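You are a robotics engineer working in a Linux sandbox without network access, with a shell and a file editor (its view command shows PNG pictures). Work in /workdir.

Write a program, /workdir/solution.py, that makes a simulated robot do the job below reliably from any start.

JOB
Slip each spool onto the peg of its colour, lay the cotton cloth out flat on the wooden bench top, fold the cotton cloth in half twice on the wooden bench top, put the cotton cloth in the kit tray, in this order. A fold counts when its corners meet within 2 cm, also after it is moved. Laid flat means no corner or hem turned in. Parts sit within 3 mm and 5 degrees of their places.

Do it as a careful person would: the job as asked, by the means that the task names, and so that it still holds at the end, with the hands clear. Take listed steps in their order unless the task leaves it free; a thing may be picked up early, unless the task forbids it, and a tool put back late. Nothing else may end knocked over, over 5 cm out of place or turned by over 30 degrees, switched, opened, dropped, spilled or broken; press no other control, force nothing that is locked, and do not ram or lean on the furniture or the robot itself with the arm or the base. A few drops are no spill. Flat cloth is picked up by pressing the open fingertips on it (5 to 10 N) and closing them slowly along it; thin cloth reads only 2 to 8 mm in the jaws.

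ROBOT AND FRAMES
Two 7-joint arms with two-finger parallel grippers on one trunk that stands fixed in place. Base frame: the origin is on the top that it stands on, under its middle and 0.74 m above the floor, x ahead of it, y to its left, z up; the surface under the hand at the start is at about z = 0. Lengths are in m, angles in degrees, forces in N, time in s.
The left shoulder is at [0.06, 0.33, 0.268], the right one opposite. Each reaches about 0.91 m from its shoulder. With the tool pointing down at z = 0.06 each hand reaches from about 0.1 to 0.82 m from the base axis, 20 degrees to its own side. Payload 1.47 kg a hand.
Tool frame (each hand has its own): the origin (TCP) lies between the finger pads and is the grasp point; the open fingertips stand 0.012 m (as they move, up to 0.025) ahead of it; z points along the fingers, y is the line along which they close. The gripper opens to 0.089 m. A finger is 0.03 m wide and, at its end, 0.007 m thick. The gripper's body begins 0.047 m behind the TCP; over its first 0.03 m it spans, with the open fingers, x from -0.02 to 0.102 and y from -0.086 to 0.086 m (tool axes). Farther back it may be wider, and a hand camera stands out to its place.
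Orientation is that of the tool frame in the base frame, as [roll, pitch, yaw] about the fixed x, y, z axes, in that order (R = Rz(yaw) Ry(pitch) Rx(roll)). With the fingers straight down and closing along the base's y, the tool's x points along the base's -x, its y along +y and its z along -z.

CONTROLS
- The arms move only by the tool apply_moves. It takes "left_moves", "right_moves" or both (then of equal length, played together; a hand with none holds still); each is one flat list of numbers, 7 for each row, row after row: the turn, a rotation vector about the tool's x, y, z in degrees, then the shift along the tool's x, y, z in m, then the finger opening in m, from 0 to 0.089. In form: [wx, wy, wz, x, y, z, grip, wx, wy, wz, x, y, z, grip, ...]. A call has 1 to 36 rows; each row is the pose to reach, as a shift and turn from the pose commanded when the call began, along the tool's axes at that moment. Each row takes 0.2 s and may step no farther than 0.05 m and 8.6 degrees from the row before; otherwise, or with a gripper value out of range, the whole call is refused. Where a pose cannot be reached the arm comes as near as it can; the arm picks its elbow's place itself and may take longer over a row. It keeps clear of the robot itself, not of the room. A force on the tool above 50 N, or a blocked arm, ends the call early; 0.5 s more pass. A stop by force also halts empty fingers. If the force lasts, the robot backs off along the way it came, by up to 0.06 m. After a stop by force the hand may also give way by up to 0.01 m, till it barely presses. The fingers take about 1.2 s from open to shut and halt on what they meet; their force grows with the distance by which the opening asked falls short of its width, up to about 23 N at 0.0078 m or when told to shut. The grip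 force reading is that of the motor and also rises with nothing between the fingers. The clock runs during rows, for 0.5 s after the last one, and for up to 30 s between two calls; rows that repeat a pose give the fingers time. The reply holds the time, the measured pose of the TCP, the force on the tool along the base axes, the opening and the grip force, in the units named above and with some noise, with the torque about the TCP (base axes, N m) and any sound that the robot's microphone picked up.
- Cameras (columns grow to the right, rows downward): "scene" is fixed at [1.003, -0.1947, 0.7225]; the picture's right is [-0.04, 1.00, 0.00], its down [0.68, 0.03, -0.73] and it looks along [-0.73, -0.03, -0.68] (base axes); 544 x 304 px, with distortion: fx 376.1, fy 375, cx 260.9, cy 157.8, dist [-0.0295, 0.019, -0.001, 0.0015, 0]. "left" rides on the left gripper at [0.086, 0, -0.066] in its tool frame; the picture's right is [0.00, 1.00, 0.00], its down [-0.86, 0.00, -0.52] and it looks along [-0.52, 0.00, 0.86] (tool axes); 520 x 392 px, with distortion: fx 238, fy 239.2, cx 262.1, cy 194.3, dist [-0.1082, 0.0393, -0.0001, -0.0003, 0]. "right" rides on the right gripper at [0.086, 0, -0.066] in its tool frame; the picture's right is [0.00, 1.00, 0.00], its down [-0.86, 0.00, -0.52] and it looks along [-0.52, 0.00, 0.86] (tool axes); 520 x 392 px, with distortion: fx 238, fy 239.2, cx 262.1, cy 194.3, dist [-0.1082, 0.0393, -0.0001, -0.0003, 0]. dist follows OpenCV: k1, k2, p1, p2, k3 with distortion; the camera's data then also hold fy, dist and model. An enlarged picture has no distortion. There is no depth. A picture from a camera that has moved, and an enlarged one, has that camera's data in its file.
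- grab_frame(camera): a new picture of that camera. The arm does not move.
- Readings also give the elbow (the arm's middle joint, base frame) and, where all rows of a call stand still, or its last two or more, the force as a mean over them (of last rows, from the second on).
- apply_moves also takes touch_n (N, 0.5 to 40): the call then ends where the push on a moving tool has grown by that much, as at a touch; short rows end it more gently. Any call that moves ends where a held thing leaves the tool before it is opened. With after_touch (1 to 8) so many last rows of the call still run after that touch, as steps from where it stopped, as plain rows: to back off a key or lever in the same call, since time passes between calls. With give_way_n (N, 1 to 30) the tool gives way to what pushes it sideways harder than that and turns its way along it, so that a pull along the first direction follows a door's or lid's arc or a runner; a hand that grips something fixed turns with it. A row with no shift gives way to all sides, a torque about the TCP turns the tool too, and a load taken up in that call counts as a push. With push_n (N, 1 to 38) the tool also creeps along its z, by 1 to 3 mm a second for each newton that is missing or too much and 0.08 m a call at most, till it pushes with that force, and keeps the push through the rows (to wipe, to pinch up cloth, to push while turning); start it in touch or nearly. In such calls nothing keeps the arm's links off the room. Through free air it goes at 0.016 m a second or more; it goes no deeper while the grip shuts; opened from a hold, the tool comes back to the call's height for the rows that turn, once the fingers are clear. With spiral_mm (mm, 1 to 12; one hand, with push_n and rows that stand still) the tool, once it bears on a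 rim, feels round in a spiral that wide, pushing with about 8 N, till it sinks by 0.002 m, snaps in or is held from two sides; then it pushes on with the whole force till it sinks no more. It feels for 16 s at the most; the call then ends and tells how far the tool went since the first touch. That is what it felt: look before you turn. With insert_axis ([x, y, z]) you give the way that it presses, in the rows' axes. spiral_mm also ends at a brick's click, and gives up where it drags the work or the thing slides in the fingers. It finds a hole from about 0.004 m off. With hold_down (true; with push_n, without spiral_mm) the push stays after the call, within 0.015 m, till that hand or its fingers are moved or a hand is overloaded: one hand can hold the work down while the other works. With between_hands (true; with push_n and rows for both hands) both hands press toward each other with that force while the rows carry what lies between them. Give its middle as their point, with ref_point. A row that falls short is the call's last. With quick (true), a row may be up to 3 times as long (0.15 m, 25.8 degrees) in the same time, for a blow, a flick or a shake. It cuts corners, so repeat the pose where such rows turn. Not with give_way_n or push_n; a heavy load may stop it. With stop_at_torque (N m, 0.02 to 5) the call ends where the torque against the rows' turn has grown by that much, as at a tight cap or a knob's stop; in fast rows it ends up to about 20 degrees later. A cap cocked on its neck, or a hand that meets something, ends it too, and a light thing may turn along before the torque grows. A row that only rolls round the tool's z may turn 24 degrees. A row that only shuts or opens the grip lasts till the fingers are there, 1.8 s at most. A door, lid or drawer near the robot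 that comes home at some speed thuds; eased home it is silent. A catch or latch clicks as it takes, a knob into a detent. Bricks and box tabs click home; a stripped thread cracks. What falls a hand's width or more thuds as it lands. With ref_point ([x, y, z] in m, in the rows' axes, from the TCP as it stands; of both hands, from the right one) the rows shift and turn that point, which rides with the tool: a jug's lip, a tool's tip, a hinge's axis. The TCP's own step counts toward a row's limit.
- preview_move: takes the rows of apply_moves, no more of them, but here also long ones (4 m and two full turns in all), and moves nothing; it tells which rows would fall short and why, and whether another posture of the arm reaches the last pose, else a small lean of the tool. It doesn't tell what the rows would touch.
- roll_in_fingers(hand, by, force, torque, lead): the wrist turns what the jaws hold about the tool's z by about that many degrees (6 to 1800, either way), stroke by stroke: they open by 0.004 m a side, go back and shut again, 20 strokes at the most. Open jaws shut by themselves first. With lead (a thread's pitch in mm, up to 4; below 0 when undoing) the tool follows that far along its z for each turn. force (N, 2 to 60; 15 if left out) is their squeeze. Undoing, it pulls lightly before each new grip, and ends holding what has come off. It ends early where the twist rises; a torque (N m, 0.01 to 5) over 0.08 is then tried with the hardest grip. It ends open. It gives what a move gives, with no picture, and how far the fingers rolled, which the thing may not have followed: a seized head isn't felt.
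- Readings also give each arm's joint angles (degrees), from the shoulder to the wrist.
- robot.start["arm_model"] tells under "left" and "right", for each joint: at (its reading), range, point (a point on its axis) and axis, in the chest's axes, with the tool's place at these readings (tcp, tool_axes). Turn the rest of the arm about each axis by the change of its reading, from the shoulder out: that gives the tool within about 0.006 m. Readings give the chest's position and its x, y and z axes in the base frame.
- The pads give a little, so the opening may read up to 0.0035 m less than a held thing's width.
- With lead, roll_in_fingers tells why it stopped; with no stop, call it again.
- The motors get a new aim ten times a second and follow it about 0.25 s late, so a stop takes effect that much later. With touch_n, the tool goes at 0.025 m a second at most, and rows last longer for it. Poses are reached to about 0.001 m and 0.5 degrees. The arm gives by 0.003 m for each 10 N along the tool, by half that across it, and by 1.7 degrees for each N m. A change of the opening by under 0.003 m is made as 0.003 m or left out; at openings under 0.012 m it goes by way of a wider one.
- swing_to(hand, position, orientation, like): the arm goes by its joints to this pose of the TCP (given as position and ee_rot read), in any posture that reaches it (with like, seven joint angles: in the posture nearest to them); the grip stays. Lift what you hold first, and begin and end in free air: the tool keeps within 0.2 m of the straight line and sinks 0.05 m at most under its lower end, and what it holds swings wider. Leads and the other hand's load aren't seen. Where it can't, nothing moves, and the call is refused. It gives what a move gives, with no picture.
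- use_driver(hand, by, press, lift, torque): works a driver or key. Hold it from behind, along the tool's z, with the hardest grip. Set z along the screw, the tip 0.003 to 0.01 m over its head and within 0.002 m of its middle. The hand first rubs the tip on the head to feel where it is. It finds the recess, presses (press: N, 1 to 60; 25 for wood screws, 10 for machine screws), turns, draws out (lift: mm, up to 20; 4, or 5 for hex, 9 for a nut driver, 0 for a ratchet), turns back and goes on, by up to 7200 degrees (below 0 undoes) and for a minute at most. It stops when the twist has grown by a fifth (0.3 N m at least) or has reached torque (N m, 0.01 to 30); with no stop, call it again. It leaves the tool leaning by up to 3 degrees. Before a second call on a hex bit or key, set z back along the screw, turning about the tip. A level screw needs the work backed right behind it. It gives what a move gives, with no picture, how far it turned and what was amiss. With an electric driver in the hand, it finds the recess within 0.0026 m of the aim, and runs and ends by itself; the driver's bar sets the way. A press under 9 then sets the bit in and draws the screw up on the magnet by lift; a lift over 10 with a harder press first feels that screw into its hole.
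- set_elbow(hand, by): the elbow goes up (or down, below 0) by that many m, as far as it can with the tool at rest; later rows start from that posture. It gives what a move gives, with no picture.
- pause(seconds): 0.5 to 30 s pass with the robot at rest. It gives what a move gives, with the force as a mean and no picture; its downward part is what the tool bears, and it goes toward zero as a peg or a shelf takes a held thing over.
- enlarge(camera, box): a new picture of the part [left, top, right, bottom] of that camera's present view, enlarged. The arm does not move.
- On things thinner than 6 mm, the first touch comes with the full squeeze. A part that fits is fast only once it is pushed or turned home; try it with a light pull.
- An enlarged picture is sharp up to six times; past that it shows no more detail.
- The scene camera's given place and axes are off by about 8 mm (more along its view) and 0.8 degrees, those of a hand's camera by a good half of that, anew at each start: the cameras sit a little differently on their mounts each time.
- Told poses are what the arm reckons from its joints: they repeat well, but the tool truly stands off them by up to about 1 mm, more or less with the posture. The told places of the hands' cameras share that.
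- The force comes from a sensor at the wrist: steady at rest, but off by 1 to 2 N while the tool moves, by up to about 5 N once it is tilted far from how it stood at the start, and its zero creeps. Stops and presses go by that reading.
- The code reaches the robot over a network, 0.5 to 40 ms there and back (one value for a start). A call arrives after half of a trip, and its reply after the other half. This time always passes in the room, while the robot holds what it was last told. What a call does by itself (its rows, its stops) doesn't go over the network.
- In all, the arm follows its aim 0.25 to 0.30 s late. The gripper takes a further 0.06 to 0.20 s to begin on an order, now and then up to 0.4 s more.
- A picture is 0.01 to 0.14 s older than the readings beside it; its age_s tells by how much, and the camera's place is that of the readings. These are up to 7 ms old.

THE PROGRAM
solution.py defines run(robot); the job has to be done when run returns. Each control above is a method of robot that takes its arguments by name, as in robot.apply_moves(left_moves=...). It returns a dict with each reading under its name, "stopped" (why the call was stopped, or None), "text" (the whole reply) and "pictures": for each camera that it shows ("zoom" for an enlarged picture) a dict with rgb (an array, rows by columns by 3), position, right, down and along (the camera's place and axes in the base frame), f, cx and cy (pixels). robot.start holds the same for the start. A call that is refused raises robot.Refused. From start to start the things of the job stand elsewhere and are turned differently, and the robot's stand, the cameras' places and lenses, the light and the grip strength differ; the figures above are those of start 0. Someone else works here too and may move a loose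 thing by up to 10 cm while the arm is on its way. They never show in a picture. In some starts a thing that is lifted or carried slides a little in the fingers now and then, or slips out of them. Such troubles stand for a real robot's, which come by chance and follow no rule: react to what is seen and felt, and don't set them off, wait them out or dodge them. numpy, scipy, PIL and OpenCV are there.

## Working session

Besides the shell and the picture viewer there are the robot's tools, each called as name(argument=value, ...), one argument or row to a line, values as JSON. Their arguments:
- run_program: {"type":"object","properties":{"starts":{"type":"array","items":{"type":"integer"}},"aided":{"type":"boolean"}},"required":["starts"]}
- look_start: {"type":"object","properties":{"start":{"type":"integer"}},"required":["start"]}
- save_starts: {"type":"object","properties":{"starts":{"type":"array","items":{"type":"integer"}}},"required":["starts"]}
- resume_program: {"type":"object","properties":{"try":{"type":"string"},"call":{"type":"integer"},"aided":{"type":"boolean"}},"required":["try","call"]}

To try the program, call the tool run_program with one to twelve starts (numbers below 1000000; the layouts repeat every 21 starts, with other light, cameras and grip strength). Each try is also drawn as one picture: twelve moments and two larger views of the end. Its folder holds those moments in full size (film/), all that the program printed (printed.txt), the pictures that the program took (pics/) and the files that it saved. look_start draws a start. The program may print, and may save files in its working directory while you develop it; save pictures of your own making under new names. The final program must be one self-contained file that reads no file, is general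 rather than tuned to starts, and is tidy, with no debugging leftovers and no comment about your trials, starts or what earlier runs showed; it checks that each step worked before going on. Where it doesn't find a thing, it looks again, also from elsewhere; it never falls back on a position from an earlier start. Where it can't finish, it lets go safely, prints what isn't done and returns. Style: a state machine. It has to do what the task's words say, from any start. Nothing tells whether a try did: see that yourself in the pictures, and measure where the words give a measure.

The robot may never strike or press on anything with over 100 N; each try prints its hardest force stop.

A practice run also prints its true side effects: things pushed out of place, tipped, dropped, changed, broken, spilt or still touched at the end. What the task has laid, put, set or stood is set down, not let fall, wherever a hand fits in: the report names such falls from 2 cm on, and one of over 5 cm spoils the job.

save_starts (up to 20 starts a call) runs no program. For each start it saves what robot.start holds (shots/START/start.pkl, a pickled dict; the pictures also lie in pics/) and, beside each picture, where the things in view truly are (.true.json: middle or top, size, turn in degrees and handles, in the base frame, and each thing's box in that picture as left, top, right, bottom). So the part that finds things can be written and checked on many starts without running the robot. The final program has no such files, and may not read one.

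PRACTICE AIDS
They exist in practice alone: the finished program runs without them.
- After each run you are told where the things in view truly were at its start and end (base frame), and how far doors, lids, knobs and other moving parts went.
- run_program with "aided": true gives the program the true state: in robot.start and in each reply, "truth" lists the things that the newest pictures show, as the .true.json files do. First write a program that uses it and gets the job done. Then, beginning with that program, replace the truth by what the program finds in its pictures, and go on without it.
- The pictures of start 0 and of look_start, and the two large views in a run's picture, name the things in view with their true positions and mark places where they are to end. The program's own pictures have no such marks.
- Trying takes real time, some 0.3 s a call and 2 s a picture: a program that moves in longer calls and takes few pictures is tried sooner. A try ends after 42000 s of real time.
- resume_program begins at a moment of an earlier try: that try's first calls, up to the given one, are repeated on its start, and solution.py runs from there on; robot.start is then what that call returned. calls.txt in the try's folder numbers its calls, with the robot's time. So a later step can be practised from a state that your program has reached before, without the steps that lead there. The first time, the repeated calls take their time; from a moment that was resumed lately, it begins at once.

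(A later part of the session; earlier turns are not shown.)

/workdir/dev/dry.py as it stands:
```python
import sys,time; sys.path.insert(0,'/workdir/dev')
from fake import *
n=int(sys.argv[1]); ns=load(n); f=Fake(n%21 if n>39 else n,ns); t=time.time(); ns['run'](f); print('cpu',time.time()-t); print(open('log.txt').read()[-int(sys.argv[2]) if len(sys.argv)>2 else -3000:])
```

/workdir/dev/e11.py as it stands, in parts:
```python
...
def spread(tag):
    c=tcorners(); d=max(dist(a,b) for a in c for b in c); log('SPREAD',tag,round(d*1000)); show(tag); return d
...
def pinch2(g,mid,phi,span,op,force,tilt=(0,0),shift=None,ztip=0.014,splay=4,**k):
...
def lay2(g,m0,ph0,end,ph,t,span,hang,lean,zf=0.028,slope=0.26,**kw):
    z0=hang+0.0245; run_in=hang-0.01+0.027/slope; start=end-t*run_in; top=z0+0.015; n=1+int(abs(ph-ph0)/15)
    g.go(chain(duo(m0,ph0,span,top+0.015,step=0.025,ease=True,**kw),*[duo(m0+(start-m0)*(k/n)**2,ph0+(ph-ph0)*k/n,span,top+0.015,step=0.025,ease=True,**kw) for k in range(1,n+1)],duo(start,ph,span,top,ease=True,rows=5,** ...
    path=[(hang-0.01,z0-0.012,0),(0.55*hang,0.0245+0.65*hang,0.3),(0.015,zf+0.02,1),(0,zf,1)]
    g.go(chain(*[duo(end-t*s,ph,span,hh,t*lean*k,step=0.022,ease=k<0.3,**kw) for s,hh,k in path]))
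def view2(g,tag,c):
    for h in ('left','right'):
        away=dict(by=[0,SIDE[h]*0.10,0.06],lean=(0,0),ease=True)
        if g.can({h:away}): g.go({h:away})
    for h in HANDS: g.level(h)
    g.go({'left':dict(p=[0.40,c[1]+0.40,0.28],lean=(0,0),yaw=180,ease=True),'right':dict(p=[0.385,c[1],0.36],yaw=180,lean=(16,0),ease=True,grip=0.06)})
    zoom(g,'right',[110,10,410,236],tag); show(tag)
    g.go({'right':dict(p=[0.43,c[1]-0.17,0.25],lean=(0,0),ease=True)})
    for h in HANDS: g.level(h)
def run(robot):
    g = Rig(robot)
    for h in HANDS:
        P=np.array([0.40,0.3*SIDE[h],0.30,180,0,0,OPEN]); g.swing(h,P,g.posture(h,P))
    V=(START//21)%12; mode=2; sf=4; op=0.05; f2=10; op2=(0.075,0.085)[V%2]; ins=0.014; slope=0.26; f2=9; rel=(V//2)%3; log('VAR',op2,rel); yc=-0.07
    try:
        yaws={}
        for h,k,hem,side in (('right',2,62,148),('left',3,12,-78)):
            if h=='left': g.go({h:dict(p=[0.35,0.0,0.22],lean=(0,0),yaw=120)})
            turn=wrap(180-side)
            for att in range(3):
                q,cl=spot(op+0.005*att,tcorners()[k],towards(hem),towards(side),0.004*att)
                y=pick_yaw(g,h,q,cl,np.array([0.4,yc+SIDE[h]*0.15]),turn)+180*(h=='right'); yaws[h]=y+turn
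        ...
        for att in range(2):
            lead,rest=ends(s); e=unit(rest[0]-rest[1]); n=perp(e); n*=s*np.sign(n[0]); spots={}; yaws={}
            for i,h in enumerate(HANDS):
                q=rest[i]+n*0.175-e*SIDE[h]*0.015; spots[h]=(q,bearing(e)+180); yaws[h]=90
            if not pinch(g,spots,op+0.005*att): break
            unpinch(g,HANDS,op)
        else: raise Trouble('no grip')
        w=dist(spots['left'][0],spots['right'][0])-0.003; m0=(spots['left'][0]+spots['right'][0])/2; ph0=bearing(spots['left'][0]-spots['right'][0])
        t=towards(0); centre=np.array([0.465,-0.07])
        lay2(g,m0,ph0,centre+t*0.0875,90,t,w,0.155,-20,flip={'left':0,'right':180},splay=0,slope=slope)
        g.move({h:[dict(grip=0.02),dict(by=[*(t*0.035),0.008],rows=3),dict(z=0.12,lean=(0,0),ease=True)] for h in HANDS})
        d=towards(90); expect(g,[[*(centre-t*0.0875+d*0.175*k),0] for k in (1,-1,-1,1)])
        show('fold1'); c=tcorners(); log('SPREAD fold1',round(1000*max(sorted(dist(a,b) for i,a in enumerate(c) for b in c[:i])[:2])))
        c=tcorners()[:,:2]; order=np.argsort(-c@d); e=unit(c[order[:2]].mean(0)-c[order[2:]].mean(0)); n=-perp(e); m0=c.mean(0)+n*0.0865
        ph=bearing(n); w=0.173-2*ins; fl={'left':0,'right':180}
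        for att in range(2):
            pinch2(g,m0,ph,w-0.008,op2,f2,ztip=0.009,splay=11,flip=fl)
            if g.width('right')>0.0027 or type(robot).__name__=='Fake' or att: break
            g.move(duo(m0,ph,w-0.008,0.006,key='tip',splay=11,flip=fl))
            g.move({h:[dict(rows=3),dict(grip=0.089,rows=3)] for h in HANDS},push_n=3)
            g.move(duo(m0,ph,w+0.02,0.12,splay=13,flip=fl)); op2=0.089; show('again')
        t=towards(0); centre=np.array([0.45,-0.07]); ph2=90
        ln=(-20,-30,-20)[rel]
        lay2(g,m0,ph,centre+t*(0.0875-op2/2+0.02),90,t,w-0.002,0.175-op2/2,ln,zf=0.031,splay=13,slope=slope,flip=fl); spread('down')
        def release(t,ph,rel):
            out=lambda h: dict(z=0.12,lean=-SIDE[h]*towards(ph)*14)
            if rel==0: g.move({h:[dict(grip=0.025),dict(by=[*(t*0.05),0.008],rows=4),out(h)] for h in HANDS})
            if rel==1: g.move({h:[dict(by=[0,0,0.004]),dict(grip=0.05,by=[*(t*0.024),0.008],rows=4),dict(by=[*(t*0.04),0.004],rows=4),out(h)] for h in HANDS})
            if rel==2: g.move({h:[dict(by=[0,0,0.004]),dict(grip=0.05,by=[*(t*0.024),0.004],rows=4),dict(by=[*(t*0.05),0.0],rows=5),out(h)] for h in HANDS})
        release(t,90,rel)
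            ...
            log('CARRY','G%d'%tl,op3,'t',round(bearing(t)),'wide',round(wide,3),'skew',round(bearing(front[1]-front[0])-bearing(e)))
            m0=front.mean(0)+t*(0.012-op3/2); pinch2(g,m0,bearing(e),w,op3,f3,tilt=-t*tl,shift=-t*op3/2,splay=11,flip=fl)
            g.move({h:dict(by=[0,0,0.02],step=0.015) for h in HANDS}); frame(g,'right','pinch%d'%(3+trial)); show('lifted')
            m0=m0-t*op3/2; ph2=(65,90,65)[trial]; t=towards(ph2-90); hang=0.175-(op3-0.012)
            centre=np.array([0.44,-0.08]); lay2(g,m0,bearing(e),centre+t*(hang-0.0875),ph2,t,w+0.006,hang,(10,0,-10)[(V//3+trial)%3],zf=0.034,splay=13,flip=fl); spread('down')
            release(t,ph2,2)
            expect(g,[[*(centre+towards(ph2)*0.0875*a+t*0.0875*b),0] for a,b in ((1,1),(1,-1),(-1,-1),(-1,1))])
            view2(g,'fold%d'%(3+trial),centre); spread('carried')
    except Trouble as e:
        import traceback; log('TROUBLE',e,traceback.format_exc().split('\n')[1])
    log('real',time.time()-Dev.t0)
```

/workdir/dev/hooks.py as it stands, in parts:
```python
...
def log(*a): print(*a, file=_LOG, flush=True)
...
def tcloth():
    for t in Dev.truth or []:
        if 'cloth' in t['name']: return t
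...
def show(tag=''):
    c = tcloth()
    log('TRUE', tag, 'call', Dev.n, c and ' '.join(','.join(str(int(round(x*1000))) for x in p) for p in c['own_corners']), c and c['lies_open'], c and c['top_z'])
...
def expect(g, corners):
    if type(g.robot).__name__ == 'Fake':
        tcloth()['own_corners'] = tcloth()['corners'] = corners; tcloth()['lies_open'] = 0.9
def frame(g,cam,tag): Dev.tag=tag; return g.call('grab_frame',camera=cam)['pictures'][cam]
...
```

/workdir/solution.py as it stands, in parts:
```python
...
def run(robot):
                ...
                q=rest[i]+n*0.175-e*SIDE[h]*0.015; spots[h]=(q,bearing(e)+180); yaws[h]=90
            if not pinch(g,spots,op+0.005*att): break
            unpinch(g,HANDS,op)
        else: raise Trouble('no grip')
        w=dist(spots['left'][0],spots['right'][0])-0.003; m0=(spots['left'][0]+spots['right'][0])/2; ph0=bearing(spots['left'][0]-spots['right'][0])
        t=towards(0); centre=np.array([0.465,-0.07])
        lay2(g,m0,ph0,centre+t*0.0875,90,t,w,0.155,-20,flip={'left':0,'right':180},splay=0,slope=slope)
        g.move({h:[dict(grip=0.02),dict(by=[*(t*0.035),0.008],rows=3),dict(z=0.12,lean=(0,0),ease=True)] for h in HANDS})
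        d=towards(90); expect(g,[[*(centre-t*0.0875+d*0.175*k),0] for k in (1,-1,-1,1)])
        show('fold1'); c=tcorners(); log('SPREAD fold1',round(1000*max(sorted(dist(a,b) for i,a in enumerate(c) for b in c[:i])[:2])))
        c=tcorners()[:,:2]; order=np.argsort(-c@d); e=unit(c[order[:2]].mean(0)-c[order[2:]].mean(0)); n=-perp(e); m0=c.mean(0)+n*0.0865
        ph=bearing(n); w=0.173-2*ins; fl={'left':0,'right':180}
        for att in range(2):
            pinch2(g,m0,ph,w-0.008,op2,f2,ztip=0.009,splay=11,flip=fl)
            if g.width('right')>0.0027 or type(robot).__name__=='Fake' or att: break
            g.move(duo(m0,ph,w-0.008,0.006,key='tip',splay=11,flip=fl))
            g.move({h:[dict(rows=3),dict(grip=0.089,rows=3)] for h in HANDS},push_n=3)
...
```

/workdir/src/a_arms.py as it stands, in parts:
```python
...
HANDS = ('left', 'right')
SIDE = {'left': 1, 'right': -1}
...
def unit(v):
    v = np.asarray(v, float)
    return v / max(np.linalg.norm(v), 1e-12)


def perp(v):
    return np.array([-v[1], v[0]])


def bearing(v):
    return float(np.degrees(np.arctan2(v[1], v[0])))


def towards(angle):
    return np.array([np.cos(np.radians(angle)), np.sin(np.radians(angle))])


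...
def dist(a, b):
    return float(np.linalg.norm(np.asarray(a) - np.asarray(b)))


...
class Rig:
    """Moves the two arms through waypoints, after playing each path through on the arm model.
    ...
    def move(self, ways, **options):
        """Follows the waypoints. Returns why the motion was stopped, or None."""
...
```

View /workdir/dev/v.png

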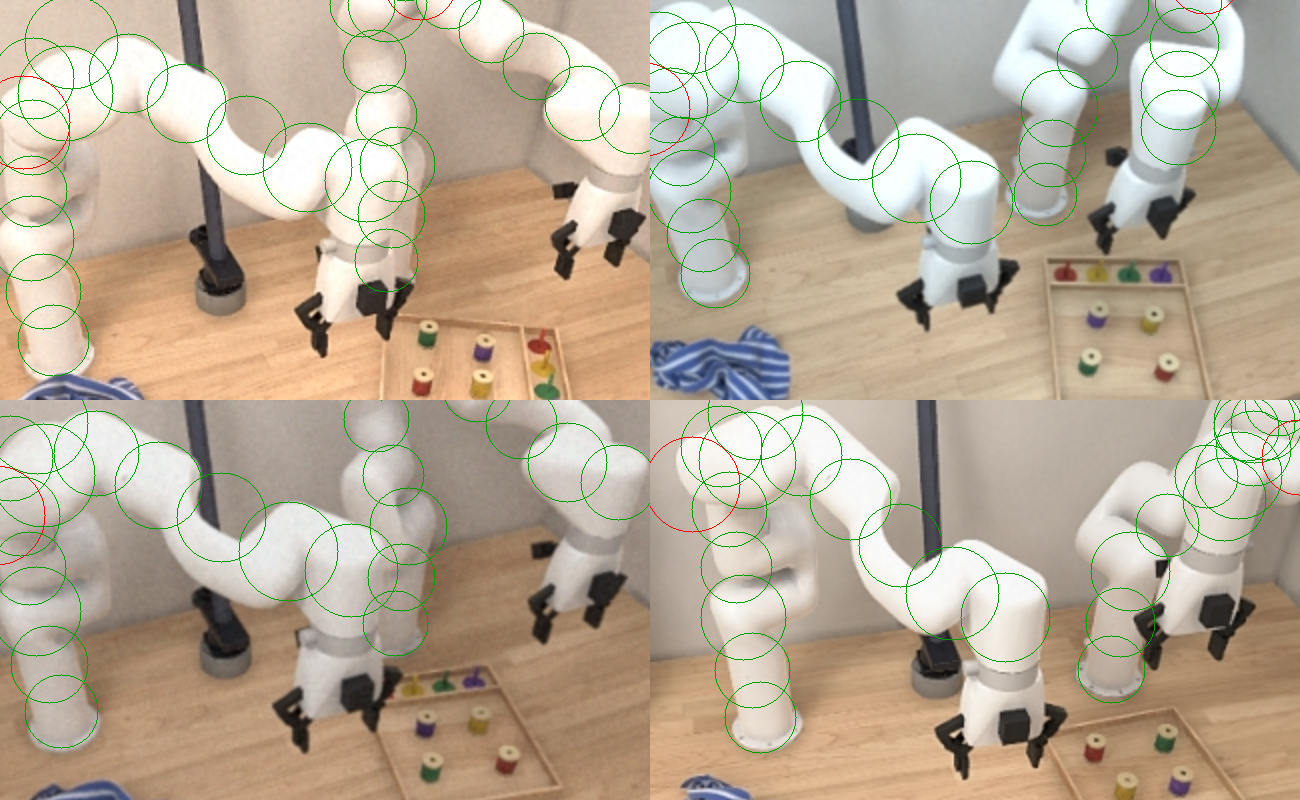

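```bash
cd /workdir && python3 - <<'E'
s=open('dev/e11.py').read()
s=s.replace("    g = Rig(robot)\n","    g = Rig(robot); g.right_edge=-0.52\n")
s=s.replace("op2=(0.075,0.085)[V%2]; ins=0.014; slope=0.26; f2=9; rel=(V//2)%3; log('VAR',op2,rel)","op2=(0.07,0.076)[V%2]; ins=0.014; slope=0.26; f2=9; rel=0; log('VAR',op2)")
s=s.replace("t=towards(0); centre=np.array([0.465,-0.07])","t=towards(0); centre=np.array([0.44,-0.06])").replace("0.155,-20,flip={'left':0,'right':180},splay=0,slope=slope)","0.155,-20,flip={'left':0,'right':180},splay=0,slope=0.3)")
a=s.index("        t=towards(0); centre=np.array([0.45,-0.07]); ph2=90"); b=s.index('    except Trouble')
s=s[:a]+'''        t=towards(-90); centre=np.array([0.435,-0.06]); ph2=90
        lay2(g,m0,ph,centre+t*(0.0875-op2/2+0.02),0,t,w-0.002,0.175-op2/2,-20,zf=0.031,splay=13,slope=slope,flip=fl); spread('down')
        g.move({h:[dict(grip=0.025),dict(by=[*(t*0.05),0.008],rows=4),dict(z=0.12,lean=-SIDE[h]*towards(0)*14)] for h in HANDS})
        expect(g,[[*(centre+towards(0)*0.0875*a+t*0.0875*b),0] for a,b in ((1,1),(1,-1),(-1,-1),(-1,1))])
        view2(g,'fold2',centre); spread('fold2')
        for trial in range(3):
            depth=(0.008,0.015,0.022)[(V+trial)%3]; op3=min(2*(depth+0.015)+0.016,0.089); f3=(4,8)[(V//6+trial)%2]; tw=(0,30)[(V//3+trial)%2]
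            c=np.array(tcloth()['corners'])[:,:2]; mid=c.mean(0); dirs=[unit(c[(i+1)%4]-c[i]) for i in range(4)]
            a=np.radians([bearing(d)-ph2 for d in dirs]); th=np.degrees(np.angle(np.exp(4j*a).sum()))/4
            e=towards(ph2+th); t=-perp(e)
            front=c[np.argsort(c@t)[2:]]; front=front[np.argsort(front@e)]; ph=bearing(front[1]-front[0]); e=towards(ph); t=-perp(e)
            wide=dist(*front); w=wide-1.414*depth; m0=front.mean(0)-t*0.707*depth
            log('CARRY','D%d_%d'%(f3,tw),depth,'t',round(bearing(t)),'wide',round(wide,3))
            fd={'left':-45,'right':45}
            pinch2(g,m0,ph,w,op3,f3,ztip=0.005,splay=3,flip=fd)
            g.move({h:dict(by=[0,0,0.02],step=0.015) for h in HANDS}); frame(g,'right','pinch%d'%(3+trial)); frame(g,'left','pinch%d'%(3+trial)); show('lifted')
            fd={'left':-45-tw,'right':45+tw}
            ph2=(70,90,70)[trial]; t=towards(ph2-90); hang=0.175-0.025
            centre=np.array([0.45,-0.08]); lay2(g,m0,ph,centre+t*(0.0875-0.707*depth),ph2,t,w,hang,(10,0,-10)[(V//2+trial)%3],zf=0.032,splay=4+tw/5,flip=fd); spread('down')
            g.move({h:[dict(grip=0.045,rows=3),dict(by=[*(t*0.015),0.02],rows=2),dict(z=0.12,lean=-SIDE[h]*towards(ph2)*8)] for h in HANDS})
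            expect(g,[[*(centre+towards(ph2)*0.0875*a+t*0.0875*b),0] for a,b in ((1,1),(1,-1),(-1,-1),(-1,1))])
            view2(g,'fold%d'%(3+trial),centre); spread('carried')
'''+s[b:]
s=s.replace("away=dict(by=[0,SIDE[h]*0.10,0.06]","away=dict(by=[0,SIDE[h]*0.10,0.06]")
open('dev/e12.py','w').write(s)
E
cat src/a_arms.py dev/hooks.py dev/e12.py > solution.py && for s in 20 41 62 83 104 146 188 251; do python3 dev/dry.py $s 500 | grep -E "WHY|TROUBLE|real"; done
```

```text
WHY ('IK', 'left', [0.506, -0.118, 0.051], [-0.22, 0.34, -0.91], [41.0, 69.0, 15.0, 35.0, -16.0, 98.0, 50.0])
TROUBLE no safe path   File "/workdir/solution.py", line 545, in run
real 1.0694639682769775
WHY ('IK', 'left', [0.506, -0.114, 0.051], [-0.22, 0.34, -0.91], [34.0, 55.0, 17.0, 58.0, -14.0, 87.0, 49.0])
TROUBLE no safe path   File "/workdir/solution.py", line 545, in run
real 0.7468366622924805
WHY ('IK', 'left', [0.506, -0.118, 0.051], [-0.22, 0.34, -0.91], [41.0, 69.0, 15.0, 35.0, -16.0, 98.0, 50.0])
TROUBLE no safe path   File "/workdir/solution.py", line 545, in run
real 0.7766156196594238
WHY ('IK', 'left', [0.506, -0.114, 0.051], [-0.22, 0.34, -0.91], [34.0, 55.0, 17.0, 58.0, -14.0, 87.0, 49.0])
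TROUBLE no safe path   File "/workdir/solution.py", line 545, in run
real 0.7415518760681152
WHY ('IK', 'left', [0.506, -0.118, 0.051], [-0.22, 0.34, -0.91], [41.0, 69.0, 15.0, 35.0, -16.0, 98.0, 50.0])
TROUBLE no safe path   File "/workdir/solution.py", line 545, in run
real 0.7724266052246094
WHY ('IK', 'left', [0.506, -0.118, 0.051], [-0.22, 0.34, -0.91], [41.0, 69.0, 15.0, 35.0, -16.0, 98.0, 50.0])
TROUBLE no safe path   File "/workdir/solution.py", line 545, in run
real 0.8583946228027344
WHY ('IK', 'left', [0.506, -0.118, 0.051], [-0.22, 0.34, -0.91], [41.0, 69.0, 15.0, 35.0, -16.0, 98.0, 50.0])
TROUBLE no safe path   File "/workdir/solution.py", line 545, in run
real 0.8018772602081299
WHY ('IK', 'left', [0.506, -0.114, 0.051], [-0.22, 0.34, -0.91], [34.0, 55.0, 17.0, 58.0, -14.0, 87.0, 49.0])
TROUBLE no safe path   File "/workdir/solution.py", line 545, in run
real 0.8108189105987549
```

```bash
cd /workdir && python3 - <<'E'
s=open('dev/e12.py').read()
s=s.replace("t=towards(0); centre=np.array([0.44,-0.06])\n        lay2(g,m0,ph0,centre+t*0.0875,90,","t=towards(15); centre=np.array([0.45,-0.08])\n        lay2(g,m0,ph0,centre+t*0.0875,105,")
s=s.replace("d=towards(90); expect(g,[[*(centre-t","d=towards(105); expect(g,[[*(centre-t")
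s=s.replace("t=towards(-90); centre=np.array([0.435,-0.06]); ph2=90","t=towards(110); centre=np.array([0.41,-0.04]); ph2=110")
s=s.replace("centre+t*(0.0875-op2/2+0.02),0,t,","centre+t*(0.0875-op2/2+0.02),20,t,").replace("lean=-SIDE[h]*towards(0)*14","lean=-SIDE[h]*towards(20)*14").replace("centre+towards(0)*0.0875*a+t*0.0875*b","centre+towards(20)*0.0875*a+t*0.0875*b")
open('dev/e12.py','w').write(s)
E
cat src/a_arms.py dev/hooks.py dev/e12.py > solution.py && for s in 20 41 62 83 104 146 188 251; do python3 dev/dry.py $s 500 | grep -E "WHY|TROUBLE|real"; done
```

```text
real 1.3350467681884766
real 1.4031345844268799
real 1.3414363861083984
real 1.175112009048462
real 1.2321181297302246
real 1.2044095993041992
real 1.1724157333374023
real 1.1963086128234863
```

run_program(
  starts=[20,41,62,83,104,125,146,167,188,209,230,251],
  aided=true,
)

```text
start 20: the program ran to its end; ended at 157 s after 54 calls; force stops 0; side effects: none; picture: runs/017_start20/film.png
truly, at the start (base frame, m): twine spool middle [0.507, 0.232, 0.027], turned 170.0 degrees; twine spool middle [0.514, 0.332, 0.027], turned 170.0 degrees; twine spool middle [0.38, 0.264, 0.027], turned 170.0 degrees; twine spool middle [0.422, 0.358, 0.027], turned 170.0 degrees; cotton cloth middle [0.284, -0.3, 0.026], its own corners [[0.187, -0.368, 0.001], [0.284, -0.344, 0.02], [0.389, -0.386, 0.002], [0.233, -0.181, 0.001]], 28% lying open; wooden bench top top [0.218, 0.18, 0.0], turned 90.0 degrees; kit tray top [0.458, 0.3, 0.006], turned -10.0 degrees; kit tray middle [0.463, 0.331, 0.025], turned -10.0 degrees
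truly, at the end (base frame, m): twine spool middle [0.507, 0.232, 0.027], turned 170.0 degrees; twine spool middle [0.514, 0.332, 0.027], turned 170.0 degrees; twine spool middle [0.38, 0.264, 0.027], turned 170.0 degrees; twine spool middle [0.422, 0.358, 0.027], turned 170.0 degrees; cotton cloth middle [0.464, -0.047, 0.011], its own corners [[0.38, 0.025, 0.027], [0.388, -0.123, 0.009], [0.371, -0.128, 0.001], [0.39, 0.006, 0.021]], 25% lying open; wooden bench top top [0.218, 0.18, 0.0], turned 90.0 degrees; kit tray top [0.458, 0.3, 0.006], turned -10.0 degrees; kit tray middle [0.463, 0.331, 0.025], turned -10.0 degrees

start 41: the program ran to its end; ended at 158 s after 54 calls; force stops 0; side effects: none; picture: runs/017_start41/film.png
truly, at the start (base frame, m): twine spool middle [0.507, 0.232, 0.027], turned 170.0 degrees; twine spool middle [0.514, 0.332, 0.027], turned 170.0 degrees; twine spool middle [0.38, 0.264, 0.027], turned 170.0 degrees; twine spool middle [0.422, 0.358, 0.027], turned 170.0 degrees; cotton cloth middle [0.284, -0.3, 0.026], its own corners [[0.187, -0.368, 0.001], [0.284, -0.344, 0.02], [0.389, -0.386, 0.002], [0.233, -0.181, 0.001]], 28% lying open; wooden bench top top [0.218, 0.18, 0.0], turned 90.0 degrees; kit tray top [0.458, 0.3, 0.006], turned -10.0 degrees; kit tray middle [0.463, 0.331, 0.025], turned -10.0 degrees
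truly, at the end (base frame, m): twine spool middle [0.507, 0.232, 0.027], turned 170.0 degrees; twine spool middle [0.514, 0.332, 0.027], turned 170.0 degrees; twine spool middle [0.38, 0.264, 0.027], turned 170.0 degrees; twine spool middle [0.422, 0.358, 0.027], turned 170.0 degrees; cotton cloth middle [0.458, -0.086, 0.007], its own corners [[0.343, -0.121, 0.001], [0.379, -0.149, 0.013], [0.387, -0.178, 0.001], [0.364, -0.152, 0.001]], 25% lying open; wooden bench top top [0.218, 0.18, 0.0], turned 90.0 degrees; kit tray top [0.458, 0.3, 0.006], turned -10.0 degrees; kit tray middle [0.463, 0.331, 0.025], turned -10.0 degrees

start 62: the program ran to its end; ended at 123 s after 39 calls; force stops 0; side effects: none; picture: runs/017_start62/film.png
truly, at the start (base frame, m): twine spool middle [0.507, 0.232, 0.027], turned 170.0 degrees; twine spool middle [0.514, 0.332, 0.027], turned 170.0 degrees; twine spool middle [0.38, 0.264, 0.027], turned 170.0 degrees; twine spool middle [0.422, 0.358, 0.027], turned 170.0 degrees; cotton cloth middle [0.284, -0.3, 0.026], its own corners [[0.187, -0.368, 0.001], [0.284, -0.344, 0.02], [0.389, -0.386, 0.002], [0.233, -0.181, 0.001]], 28% lying open; wooden bench top top [0.218, 0.18, 0.0], turned 90.0 degrees; kit tray top [0.458, 0.3, 0.006], turned -10.0 degrees; kit tray middle [0.463, 0.331, 0.025], turned -10.0 degrees
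truly, at the end (base frame, m): twine spool middle [0.507, 0.232, 0.027], turned 170.0 degrees; twine spool middle [0.514, 0.332, 0.027], turned 170.0 degrees; twine spool middle [0.38, 0.264, 0.027], turned 170.0 degrees; twine spool middle [0.422, 0.358, 0.027], turned 170.0 degrees; cotton cloth middle [0.426, -0.027, 0.006], its own corners [[0.373, -0.132, 0.001], [0.365, -0.13, 0.011], [0.468, -0.155, 0.002], [0.447, -0.098, 0.001]], 31% lying open; wooden bench top top [0.218, 0.18, 0.0], turned 90.0 degrees; kit tray top [0.458, 0.3, 0.006], turned -10.0 degrees; kit tray middle [0.463, 0.331, 0.025], turned -10.0 degrees

start 83: the program ran to its end; ended at 215 s after 78 calls; force stops 0; side effects: none; picture: runs/017_start83/film.png
truly, at the start (base frame, m): twine spool middle [0.507, 0.232, 0.027], turned 170.0 degrees; twine spool middle [0.514, 0.332, 0.027], turned 170.0 degrees; twine spool middle [0.38, 0.264, 0.027], turned 170.0 degrees; twine spool middle [0.422, 0.358, 0.027], turned 170.0 degrees; cotton cloth middle [0.284, -0.3, 0.026], its own corners [[0.187, -0.368, 0.001], [0.284, -0.344, 0.02], [0.389, -0.386, 0.002], [0.233, -0.181, 0.001]], 28% lying open; wooden bench top top [0.218, 0.18, 0.0], turned 90.0 degrees; kit tray top [0.458, 0.3, 0.006], turned -10.0 degrees; kit tray middle [0.463, 0.331, 0.025], turned -10.0 degrees
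truly, at the end (base frame, m): twine spool middle [0.507, 0.232, 0.027], turned 170.0 degrees; twine spool middle [0.514, 0.332, 0.027], turned 170.0 degrees; twine spool middle [0.38, 0.264, 0.027], turned 170.0 degrees; twine spool middle [0.422, 0.358, 0.027], turned 170.0 degrees; cotton cloth middle [0.455, -0.082, 0.012], its own corners [[0.351, -0.142, 0.001], [0.411, -0.18, 0.001], [0.412, -0.153, 0.001], [0.406, -0.15, 0.001]], 23% lying open; wooden bench top top [0.218, 0.18, 0.0], turned 90.0 degrees; kit tray top [0.458, 0.3, 0.006], turned -10.0 degrees; kit tray middle [0.463, 0.331, 0.025], turned -10.0 degrees

start 104: the program ran to its end; ended at 146 s after 55 calls; force stops 0; side effects: none; picture: runs/017_start104/film.png
truly, at the start (base frame, m): twine spool middle [0.507, 0.232, 0.027], turned 170.0 degrees; twine spool middle [0.514, 0.332, 0.027], turned 170.0 degrees; twine spool middle [0.38, 0.264, 0.027], turned 170.0 degrees; twine spool middle [0.422, 0.358, 0.027], turned 170.0 degrees; cotton cloth middle [0.284, -0.3, 0.026], its own corners [[0.187, -0.368, 0.001], [0.284, -0.344, 0.02], [0.389, -0.386, 0.002], [0.233, -0.181, 0.001]], 28% lying open; wooden bench top top [0.218, 0.18, 0.0], turned 90.0 degrees; kit tray top [0.458, 0.3, 0.006], turned -10.0 degrees; kit tray middle [0.463, 0.331, 0.025], turned -10.0 degrees
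truly, at the end (base frame, m): twine spool middle [0.507, 0.232, 0.027], turned 170.0 degrees; twine spool middle [0.514, 0.332, 0.027], turned 170.0 degrees; twine spool middle [0.38, 0.264, 0.027], turned 170.0 degrees; twine spool middle [0.422, 0.358, 0.027], turned 170.0 degrees; cotton cloth middle [0.462, -0.067, 0.01], its own corners [[0.34, -0.071, 0.001], [0.38, -0.125, 0.015], [0.373, -0.123, 0.007], [0.361, -0.106, 0.001]], 23% lying open; wooden bench top top [0.218, 0.18, 0.0], turned 90.0 degrees; kit tray top [0.458, 0.3, 0.006], turned -10.0 degrees; kit tray middle [0.463, 0.331, 0.025], turned -10.0 degrees

start 125: the program ran to its end; ended at 124 s after 39 calls; force stops 0; side effects: none; picture: runs/017_start125/film.png
truly, at the start (base frame, m): twine spool middle [0.507, 0.232, 0.027], turned 170.0 degrees; twine spool middle [0.514, 0.332, 0.027], turned 170.0 degrees; twine spool middle [0.38, 0.264, 0.027], turned 170.0 degrees; twine spool middle [0.422, 0.358, 0.027], turned 170.0 degrees; cotton cloth middle [0.284, -0.3, 0.026], its own corners [[0.187, -0.368, 0.001], [0.284, -0.344, 0.02], [0.389, -0.386, 0.002], [0.233, -0.181, 0.001]], 28% lying open; wooden bench top top [0.218, 0.18, 0.0], turned 90.0 degrees; kit tray top [0.458, 0.3, 0.006], turned -10.0 degrees; kit tray middle [0.463, 0.331, 0.025], turned -10.0 degrees
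truly, at the end (base frame, m): twine spool middle [0.507, 0.232, 0.027], turned 170.0 degrees; twine spool middle [0.514, 0.332, 0.027], turned 170.0 degrees; twine spool middle [0.38, 0.264, 0.027], turned 170.0 degrees; twine spool middle [0.422, 0.358, 0.027], turned 170.0 degrees; cotton cloth middle [0.409, -0.041, 0.006], its own corners [[0.351, -0.139, 0.001], [0.362, -0.138, 0.014], [0.378, -0.159, 0.004], [0.384, -0.158, 0.001]], 25% lying open; wooden bench top top [0.218, 0.18, 0.0], turned 90.0 degrees; kit tray top [0.458, 0.3, 0.006], turned -10.0 degrees; kit tray middle [0.463, 0.331, 0.025], turned -10.0 degrees

start 146: the program ran to its end; ended at 222 s after 84 calls; force stops 0; side effects: none; picture: runs/017_start146/film.png
truly, at the start (base frame, m): twine spool middle [0.507, 0.232, 0.027], turned 170.0 degrees; twine spool middle [0.514, 0.332, 0.027], turned 170.0 degrees; twine spool middle [0.38, 0.264, 0.027], turned 170.0 degrees; twine spool middle [0.422, 0.358, 0.027], turned 170.0 degrees; cotton cloth middle [0.284, -0.3, 0.026], its own corners [[0.187, -0.368, 0.001], [0.284, -0.344, 0.02], [0.389, -0.386, 0.002], [0.233, -0.181, 0.001]], 28% lying open; wooden bench top top [0.218, 0.18, 0.0], turned 90.0 degrees; kit tray top [0.458, 0.3, 0.006], turned -10.0 degrees; kit tray middle [0.463, 0.331, 0.025], turned -10.0 degrees
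truly, at the end (base frame, m): twine spool middle [0.507, 0.232, 0.027], turned 170.0 degrees; twine spool middle [0.514, 0.332, 0.027], turned 170.0 degrees; twine spool middle [0.38, 0.264, 0.027], turned 170.0 degrees; twine spool middle [0.422, 0.358, 0.027], turned 170.0 degrees; cotton cloth middle [0.484, -0.043, 0.016], its own corners [[0.392, 0.076, 0.001], [0.44, -0.14, 0.008], [0.467, -0.209, 0.012], [0.41, -0.013, 0.004]], 23% lying open; wooden bench top top [0.218, 0.18, 0.0], turned 90.0 degrees; kit tray top [0.458, 0.3, 0.006], turned -10.0 degrees; kit tray middle [0.463, 0.331, 0.025], turned -10.0 degrees

start 167: the program ran to its end; ended at 150 s after 54 calls; force stops 0; side effects: none; picture: runs/017_start167/film.png
truly, at the start (base frame, m): twine spool middle [0.507, 0.232, 0.027], turned 170.0 degrees; twine spool middle [0.514, 0.332, 0.027], turned 170.0 degrees; twine spool middle [0.38, 0.264, 0.027], turned 170.0 degrees; twine spool middle [0.422, 0.358, 0.027], turned 170.0 degrees; cotton cloth middle [0.284, -0.3, 0.026], its own corners [[0.187, -0.368, 0.001], [0.284, -0.344, 0.02], [0.389, -0.386, 0.002], [0.233, -0.181, 0.001]], 28% lying open; wooden bench top top [0.218, 0.18, 0.0], turned 90.0 degrees; kit tray top [0.458, 0.3, 0.006], turned -10.0 degrees; kit tray middle [0.463, 0.331, 0.025], turned -10.0 degrees
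truly, at the end (base frame, m): twine spool middle [0.507, 0.232, 0.027], turned 170.0 degrees; twine spool middle [0.514, 0.332, 0.027], turned 170.0 degrees; twine spool middle [0.38, 0.264, 0.027], turned 170.0 degrees; twine spool middle [0.422, 0.358, 0.027], turned 170.0 degrees; cotton cloth middle [0.469, -0.079, 0.01], its own corners [[0.375, -0.124, 0.001], [0.364, -0.11, 0.01], [0.37, -0.146, 0.004], [0.378, -0.144, 0.002]], 23% lying open; wooden bench top top [0.218, 0.18, 0.0], turned 90.0 degrees; kit tray top [0.458, 0.3, 0.006], turned -10.0 degrees; kit tray middle [0.463, 0.331, 0.025], turned -10.0 degrees

start 188: the program ran to its end; ended at 219 s after 84 calls; force stops 0; side effects: none; picture: runs/017_start188/film.png
truly, at the start (base frame, m): twine spool middle [0.507, 0.232, 0.027], turned 170.0 degrees; twine spool middle [0.514, 0.332, 0.027], turned 170.0 degrees; twine spool middle [0.38, 0.264, 0.027], turned 170.0 degrees; twine spool middle [0.422, 0.358, 0.027], turned 170.0 degrees; cotton cloth middle [0.284, -0.3, 0.026], its own corners [[0.187, -0.368, 0.001], [0.284, -0.344, 0.02], [0.389, -0.386, 0.002], [0.233, -0.181, 0.001]], 28% lying open; wooden bench top top [0.218, 0.18, 0.0], turned 90.0 degrees; kit tray top [0.458, 0.3, 0.006], turned -10.0 degrees; kit tray middle [0.463, 0.331, 0.025], turned -10.0 degrees
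truly, at the end (base frame, m): twine spool middle [0.507, 0.232, 0.027], turned 170.0 degrees; twine spool middle [0.514, 0.332, 0.027], turned 170.0 degrees; twine spool middle [0.38, 0.264, 0.027], turned 170.0 degrees; twine spool middle [0.422, 0.358, 0.027], turned 170.0 degrees; cotton cloth middle [0.467, -0.052, 0.011], its own corners [[0.371, -0.004, 0.001], [0.386, -0.129, 0.009], [0.354, -0.133, 0.002], [0.353, -0.004, 0.001]], 28% lying open; wooden bench top top [0.218, 0.18, 0.0], turned 90.0 degrees; kit tray top [0.458, 0.3, 0.006], turned -10.0 degrees; kit tray middle [0.463, 0.331, 0.025], turned -10.0 degrees

start 209: the program ran to its end; ended at 222 s after 83 calls; force stops 0; side effects: none; picture: runs/017_start209/film.png
truly, at the start (base frame, m): twine spool middle [0.507, 0.232, 0.027], turned 170.0 degrees; twine spool middle [0.514, 0.332, 0.027], turned 170.0 degrees; twine spool middle [0.38, 0.264, 0.027], turned 170.0 degrees; twine spool middle [0.422, 0.358, 0.027], turned 170.0 degrees; cotton cloth middle [0.284, -0.3, 0.026], its own corners [[0.187, -0.368, 0.001], [0.284, -0.344, 0.02], [0.389, -0.386, 0.002], [0.233, -0.181, 0.001]], 28% lying open; wooden bench top top [0.218, 0.18, 0.0], turned 90.0 degrees; kit tray top [0.458, 0.3, 0.006], turned -10.0 degrees; kit tray middle [0.463, 0.331, 0.025], turned -10.0 degrees
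truly, at the end (base frame, m): twine spool middle [0.507, 0.232, 0.027], turned 170.0 degrees; twine spool middle [0.514, 0.332, 0.027], turned 170.0 degrees; twine spool middle [0.38, 0.264, 0.027], turned 170.0 degrees; twine spool middle [0.422, 0.358, 0.027], turned 170.0 degrees; cotton cloth middle [0.438, -0.093, 0.011], its own corners [[0.498, -0.028, 0.001], [0.444, -0.108, 0.011], [0.37, -0.205, 0.001], [0.407, -0.086, 0.001]], 47% lying open; wooden bench top top [0.218, 0.18, 0.0], turned 90.0 degrees; kit tray top [0.458, 0.3, 0.006], turned -10.0 degrees; kit tray middle [0.463, 0.331, 0.025], turned -10.0 degrees

start 230: the program ran to its end; ended at 154 s after 54 calls; force stops 0; side effects: none; picture: runs/017_start230/film.png
truly, at the start (base frame, m): twine spool middle [0.507, 0.232, 0.027], turned 170.0 degrees; twine spool middle [0.514, 0.332, 0.027], turned 170.0 degrees; twine spool middle [0.38, 0.264, 0.027], turned 170.0 degrees; twine spool middle [0.422, 0.358, 0.027], turned 170.0 degrees; cotton cloth middle [0.284, -0.3, 0.026], its own corners [[0.187, -0.368, 0.001], [0.284, -0.344, 0.02], [0.389, -0.386, 0.002], [0.233, -0.181, 0.001]], 28% lying open; wooden bench top top [0.218, 0.18, 0.0], turned 90.0 degrees; kit tray top [0.458, 0.3, 0.006], turned -10.0 degrees; kit tray middle [0.463, 0.331, 0.025], turned -10.0 degrees
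truly, at the end (base frame, m): twine spool middle [0.507, 0.232, 0.027], turned 170.0 degrees; twine spool middle [0.514, 0.332, 0.027], turned 170.0 degrees; twine spool middle [0.38, 0.264, 0.027], turned 170.0 degrees; twine spool middle [0.422, 0.358, 0.027], turned 170.0 degrees; cotton cloth middle [0.447, -0.041, 0.012], its own corners [[0.441, 0.077, 0.001], [0.34, -0.116, 0.01], [0.344, -0.159, 0.001], [0.39, 0.025, 0.001]], 30% lying open; wooden bench top top [0.218, 0.18, 0.0], turned 90.0 degrees; kit tray top [0.458, 0.3, 0.006], turned -10.0 degrees; kit tray middle [0.463, 0.331, 0.025], turned -10.0 degrees

start 251: the program ran to its end; ended at 119 s after 39 calls; force stops 0; side effects: none; picture: runs/017_start251/film.png
truly, at the start (base frame, m): twine spool middle [0.507, 0.232, 0.027], turned 170.0 degrees; twine spool middle [0.514, 0.332, 0.027], turned 170.0 degrees; twine spool middle [0.38, 0.264, 0.027], turned 170.0 degrees; twine spool middle [0.422, 0.358, 0.027], turned 170.0 degrees; cotton cloth middle [0.284, -0.3, 0.026], its own corners [[0.187, -0.368, 0.001], [0.284, -0.344, 0.02], [0.389, -0.386, 0.002], [0.233, -0.181, 0.001]], 28% lying open; kit tray top [0.458, 0.3, 0.006], turned -10.0 degrees; kit tray middle [0.463, 0.331, 0.025], turned -10.0 degrees
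truly, at the end (base frame, m): twine spool middle [0.507, 0.232, 0.027], turned 170.0 degrees; twine spool middle [0.514, 0.332, 0.027], turned 170.0 degrees; twine spool middle [0.38, 0.264, 0.027], turned 170.0 degrees; twine spool middle [0.422, 0.358, 0.027], turned 170.0 degrees; cotton cloth middle [0.405, -0.035, 0.005], its own corners [[0.347, -0.134, 0.001], [0.359, -0.132, 0.014], [0.374, -0.154, 0.006], [0.361, -0.146, 0.001]], 26% lying open; wooden bench top top [0.218, 0.18, 0.0], turned 90.0 degrees; kit tray top [0.458, 0.3, 0.006], turned -10.0 degrees; kit tray middle [0.463, 0.331, 0.025], turned -10.0 degrees
```

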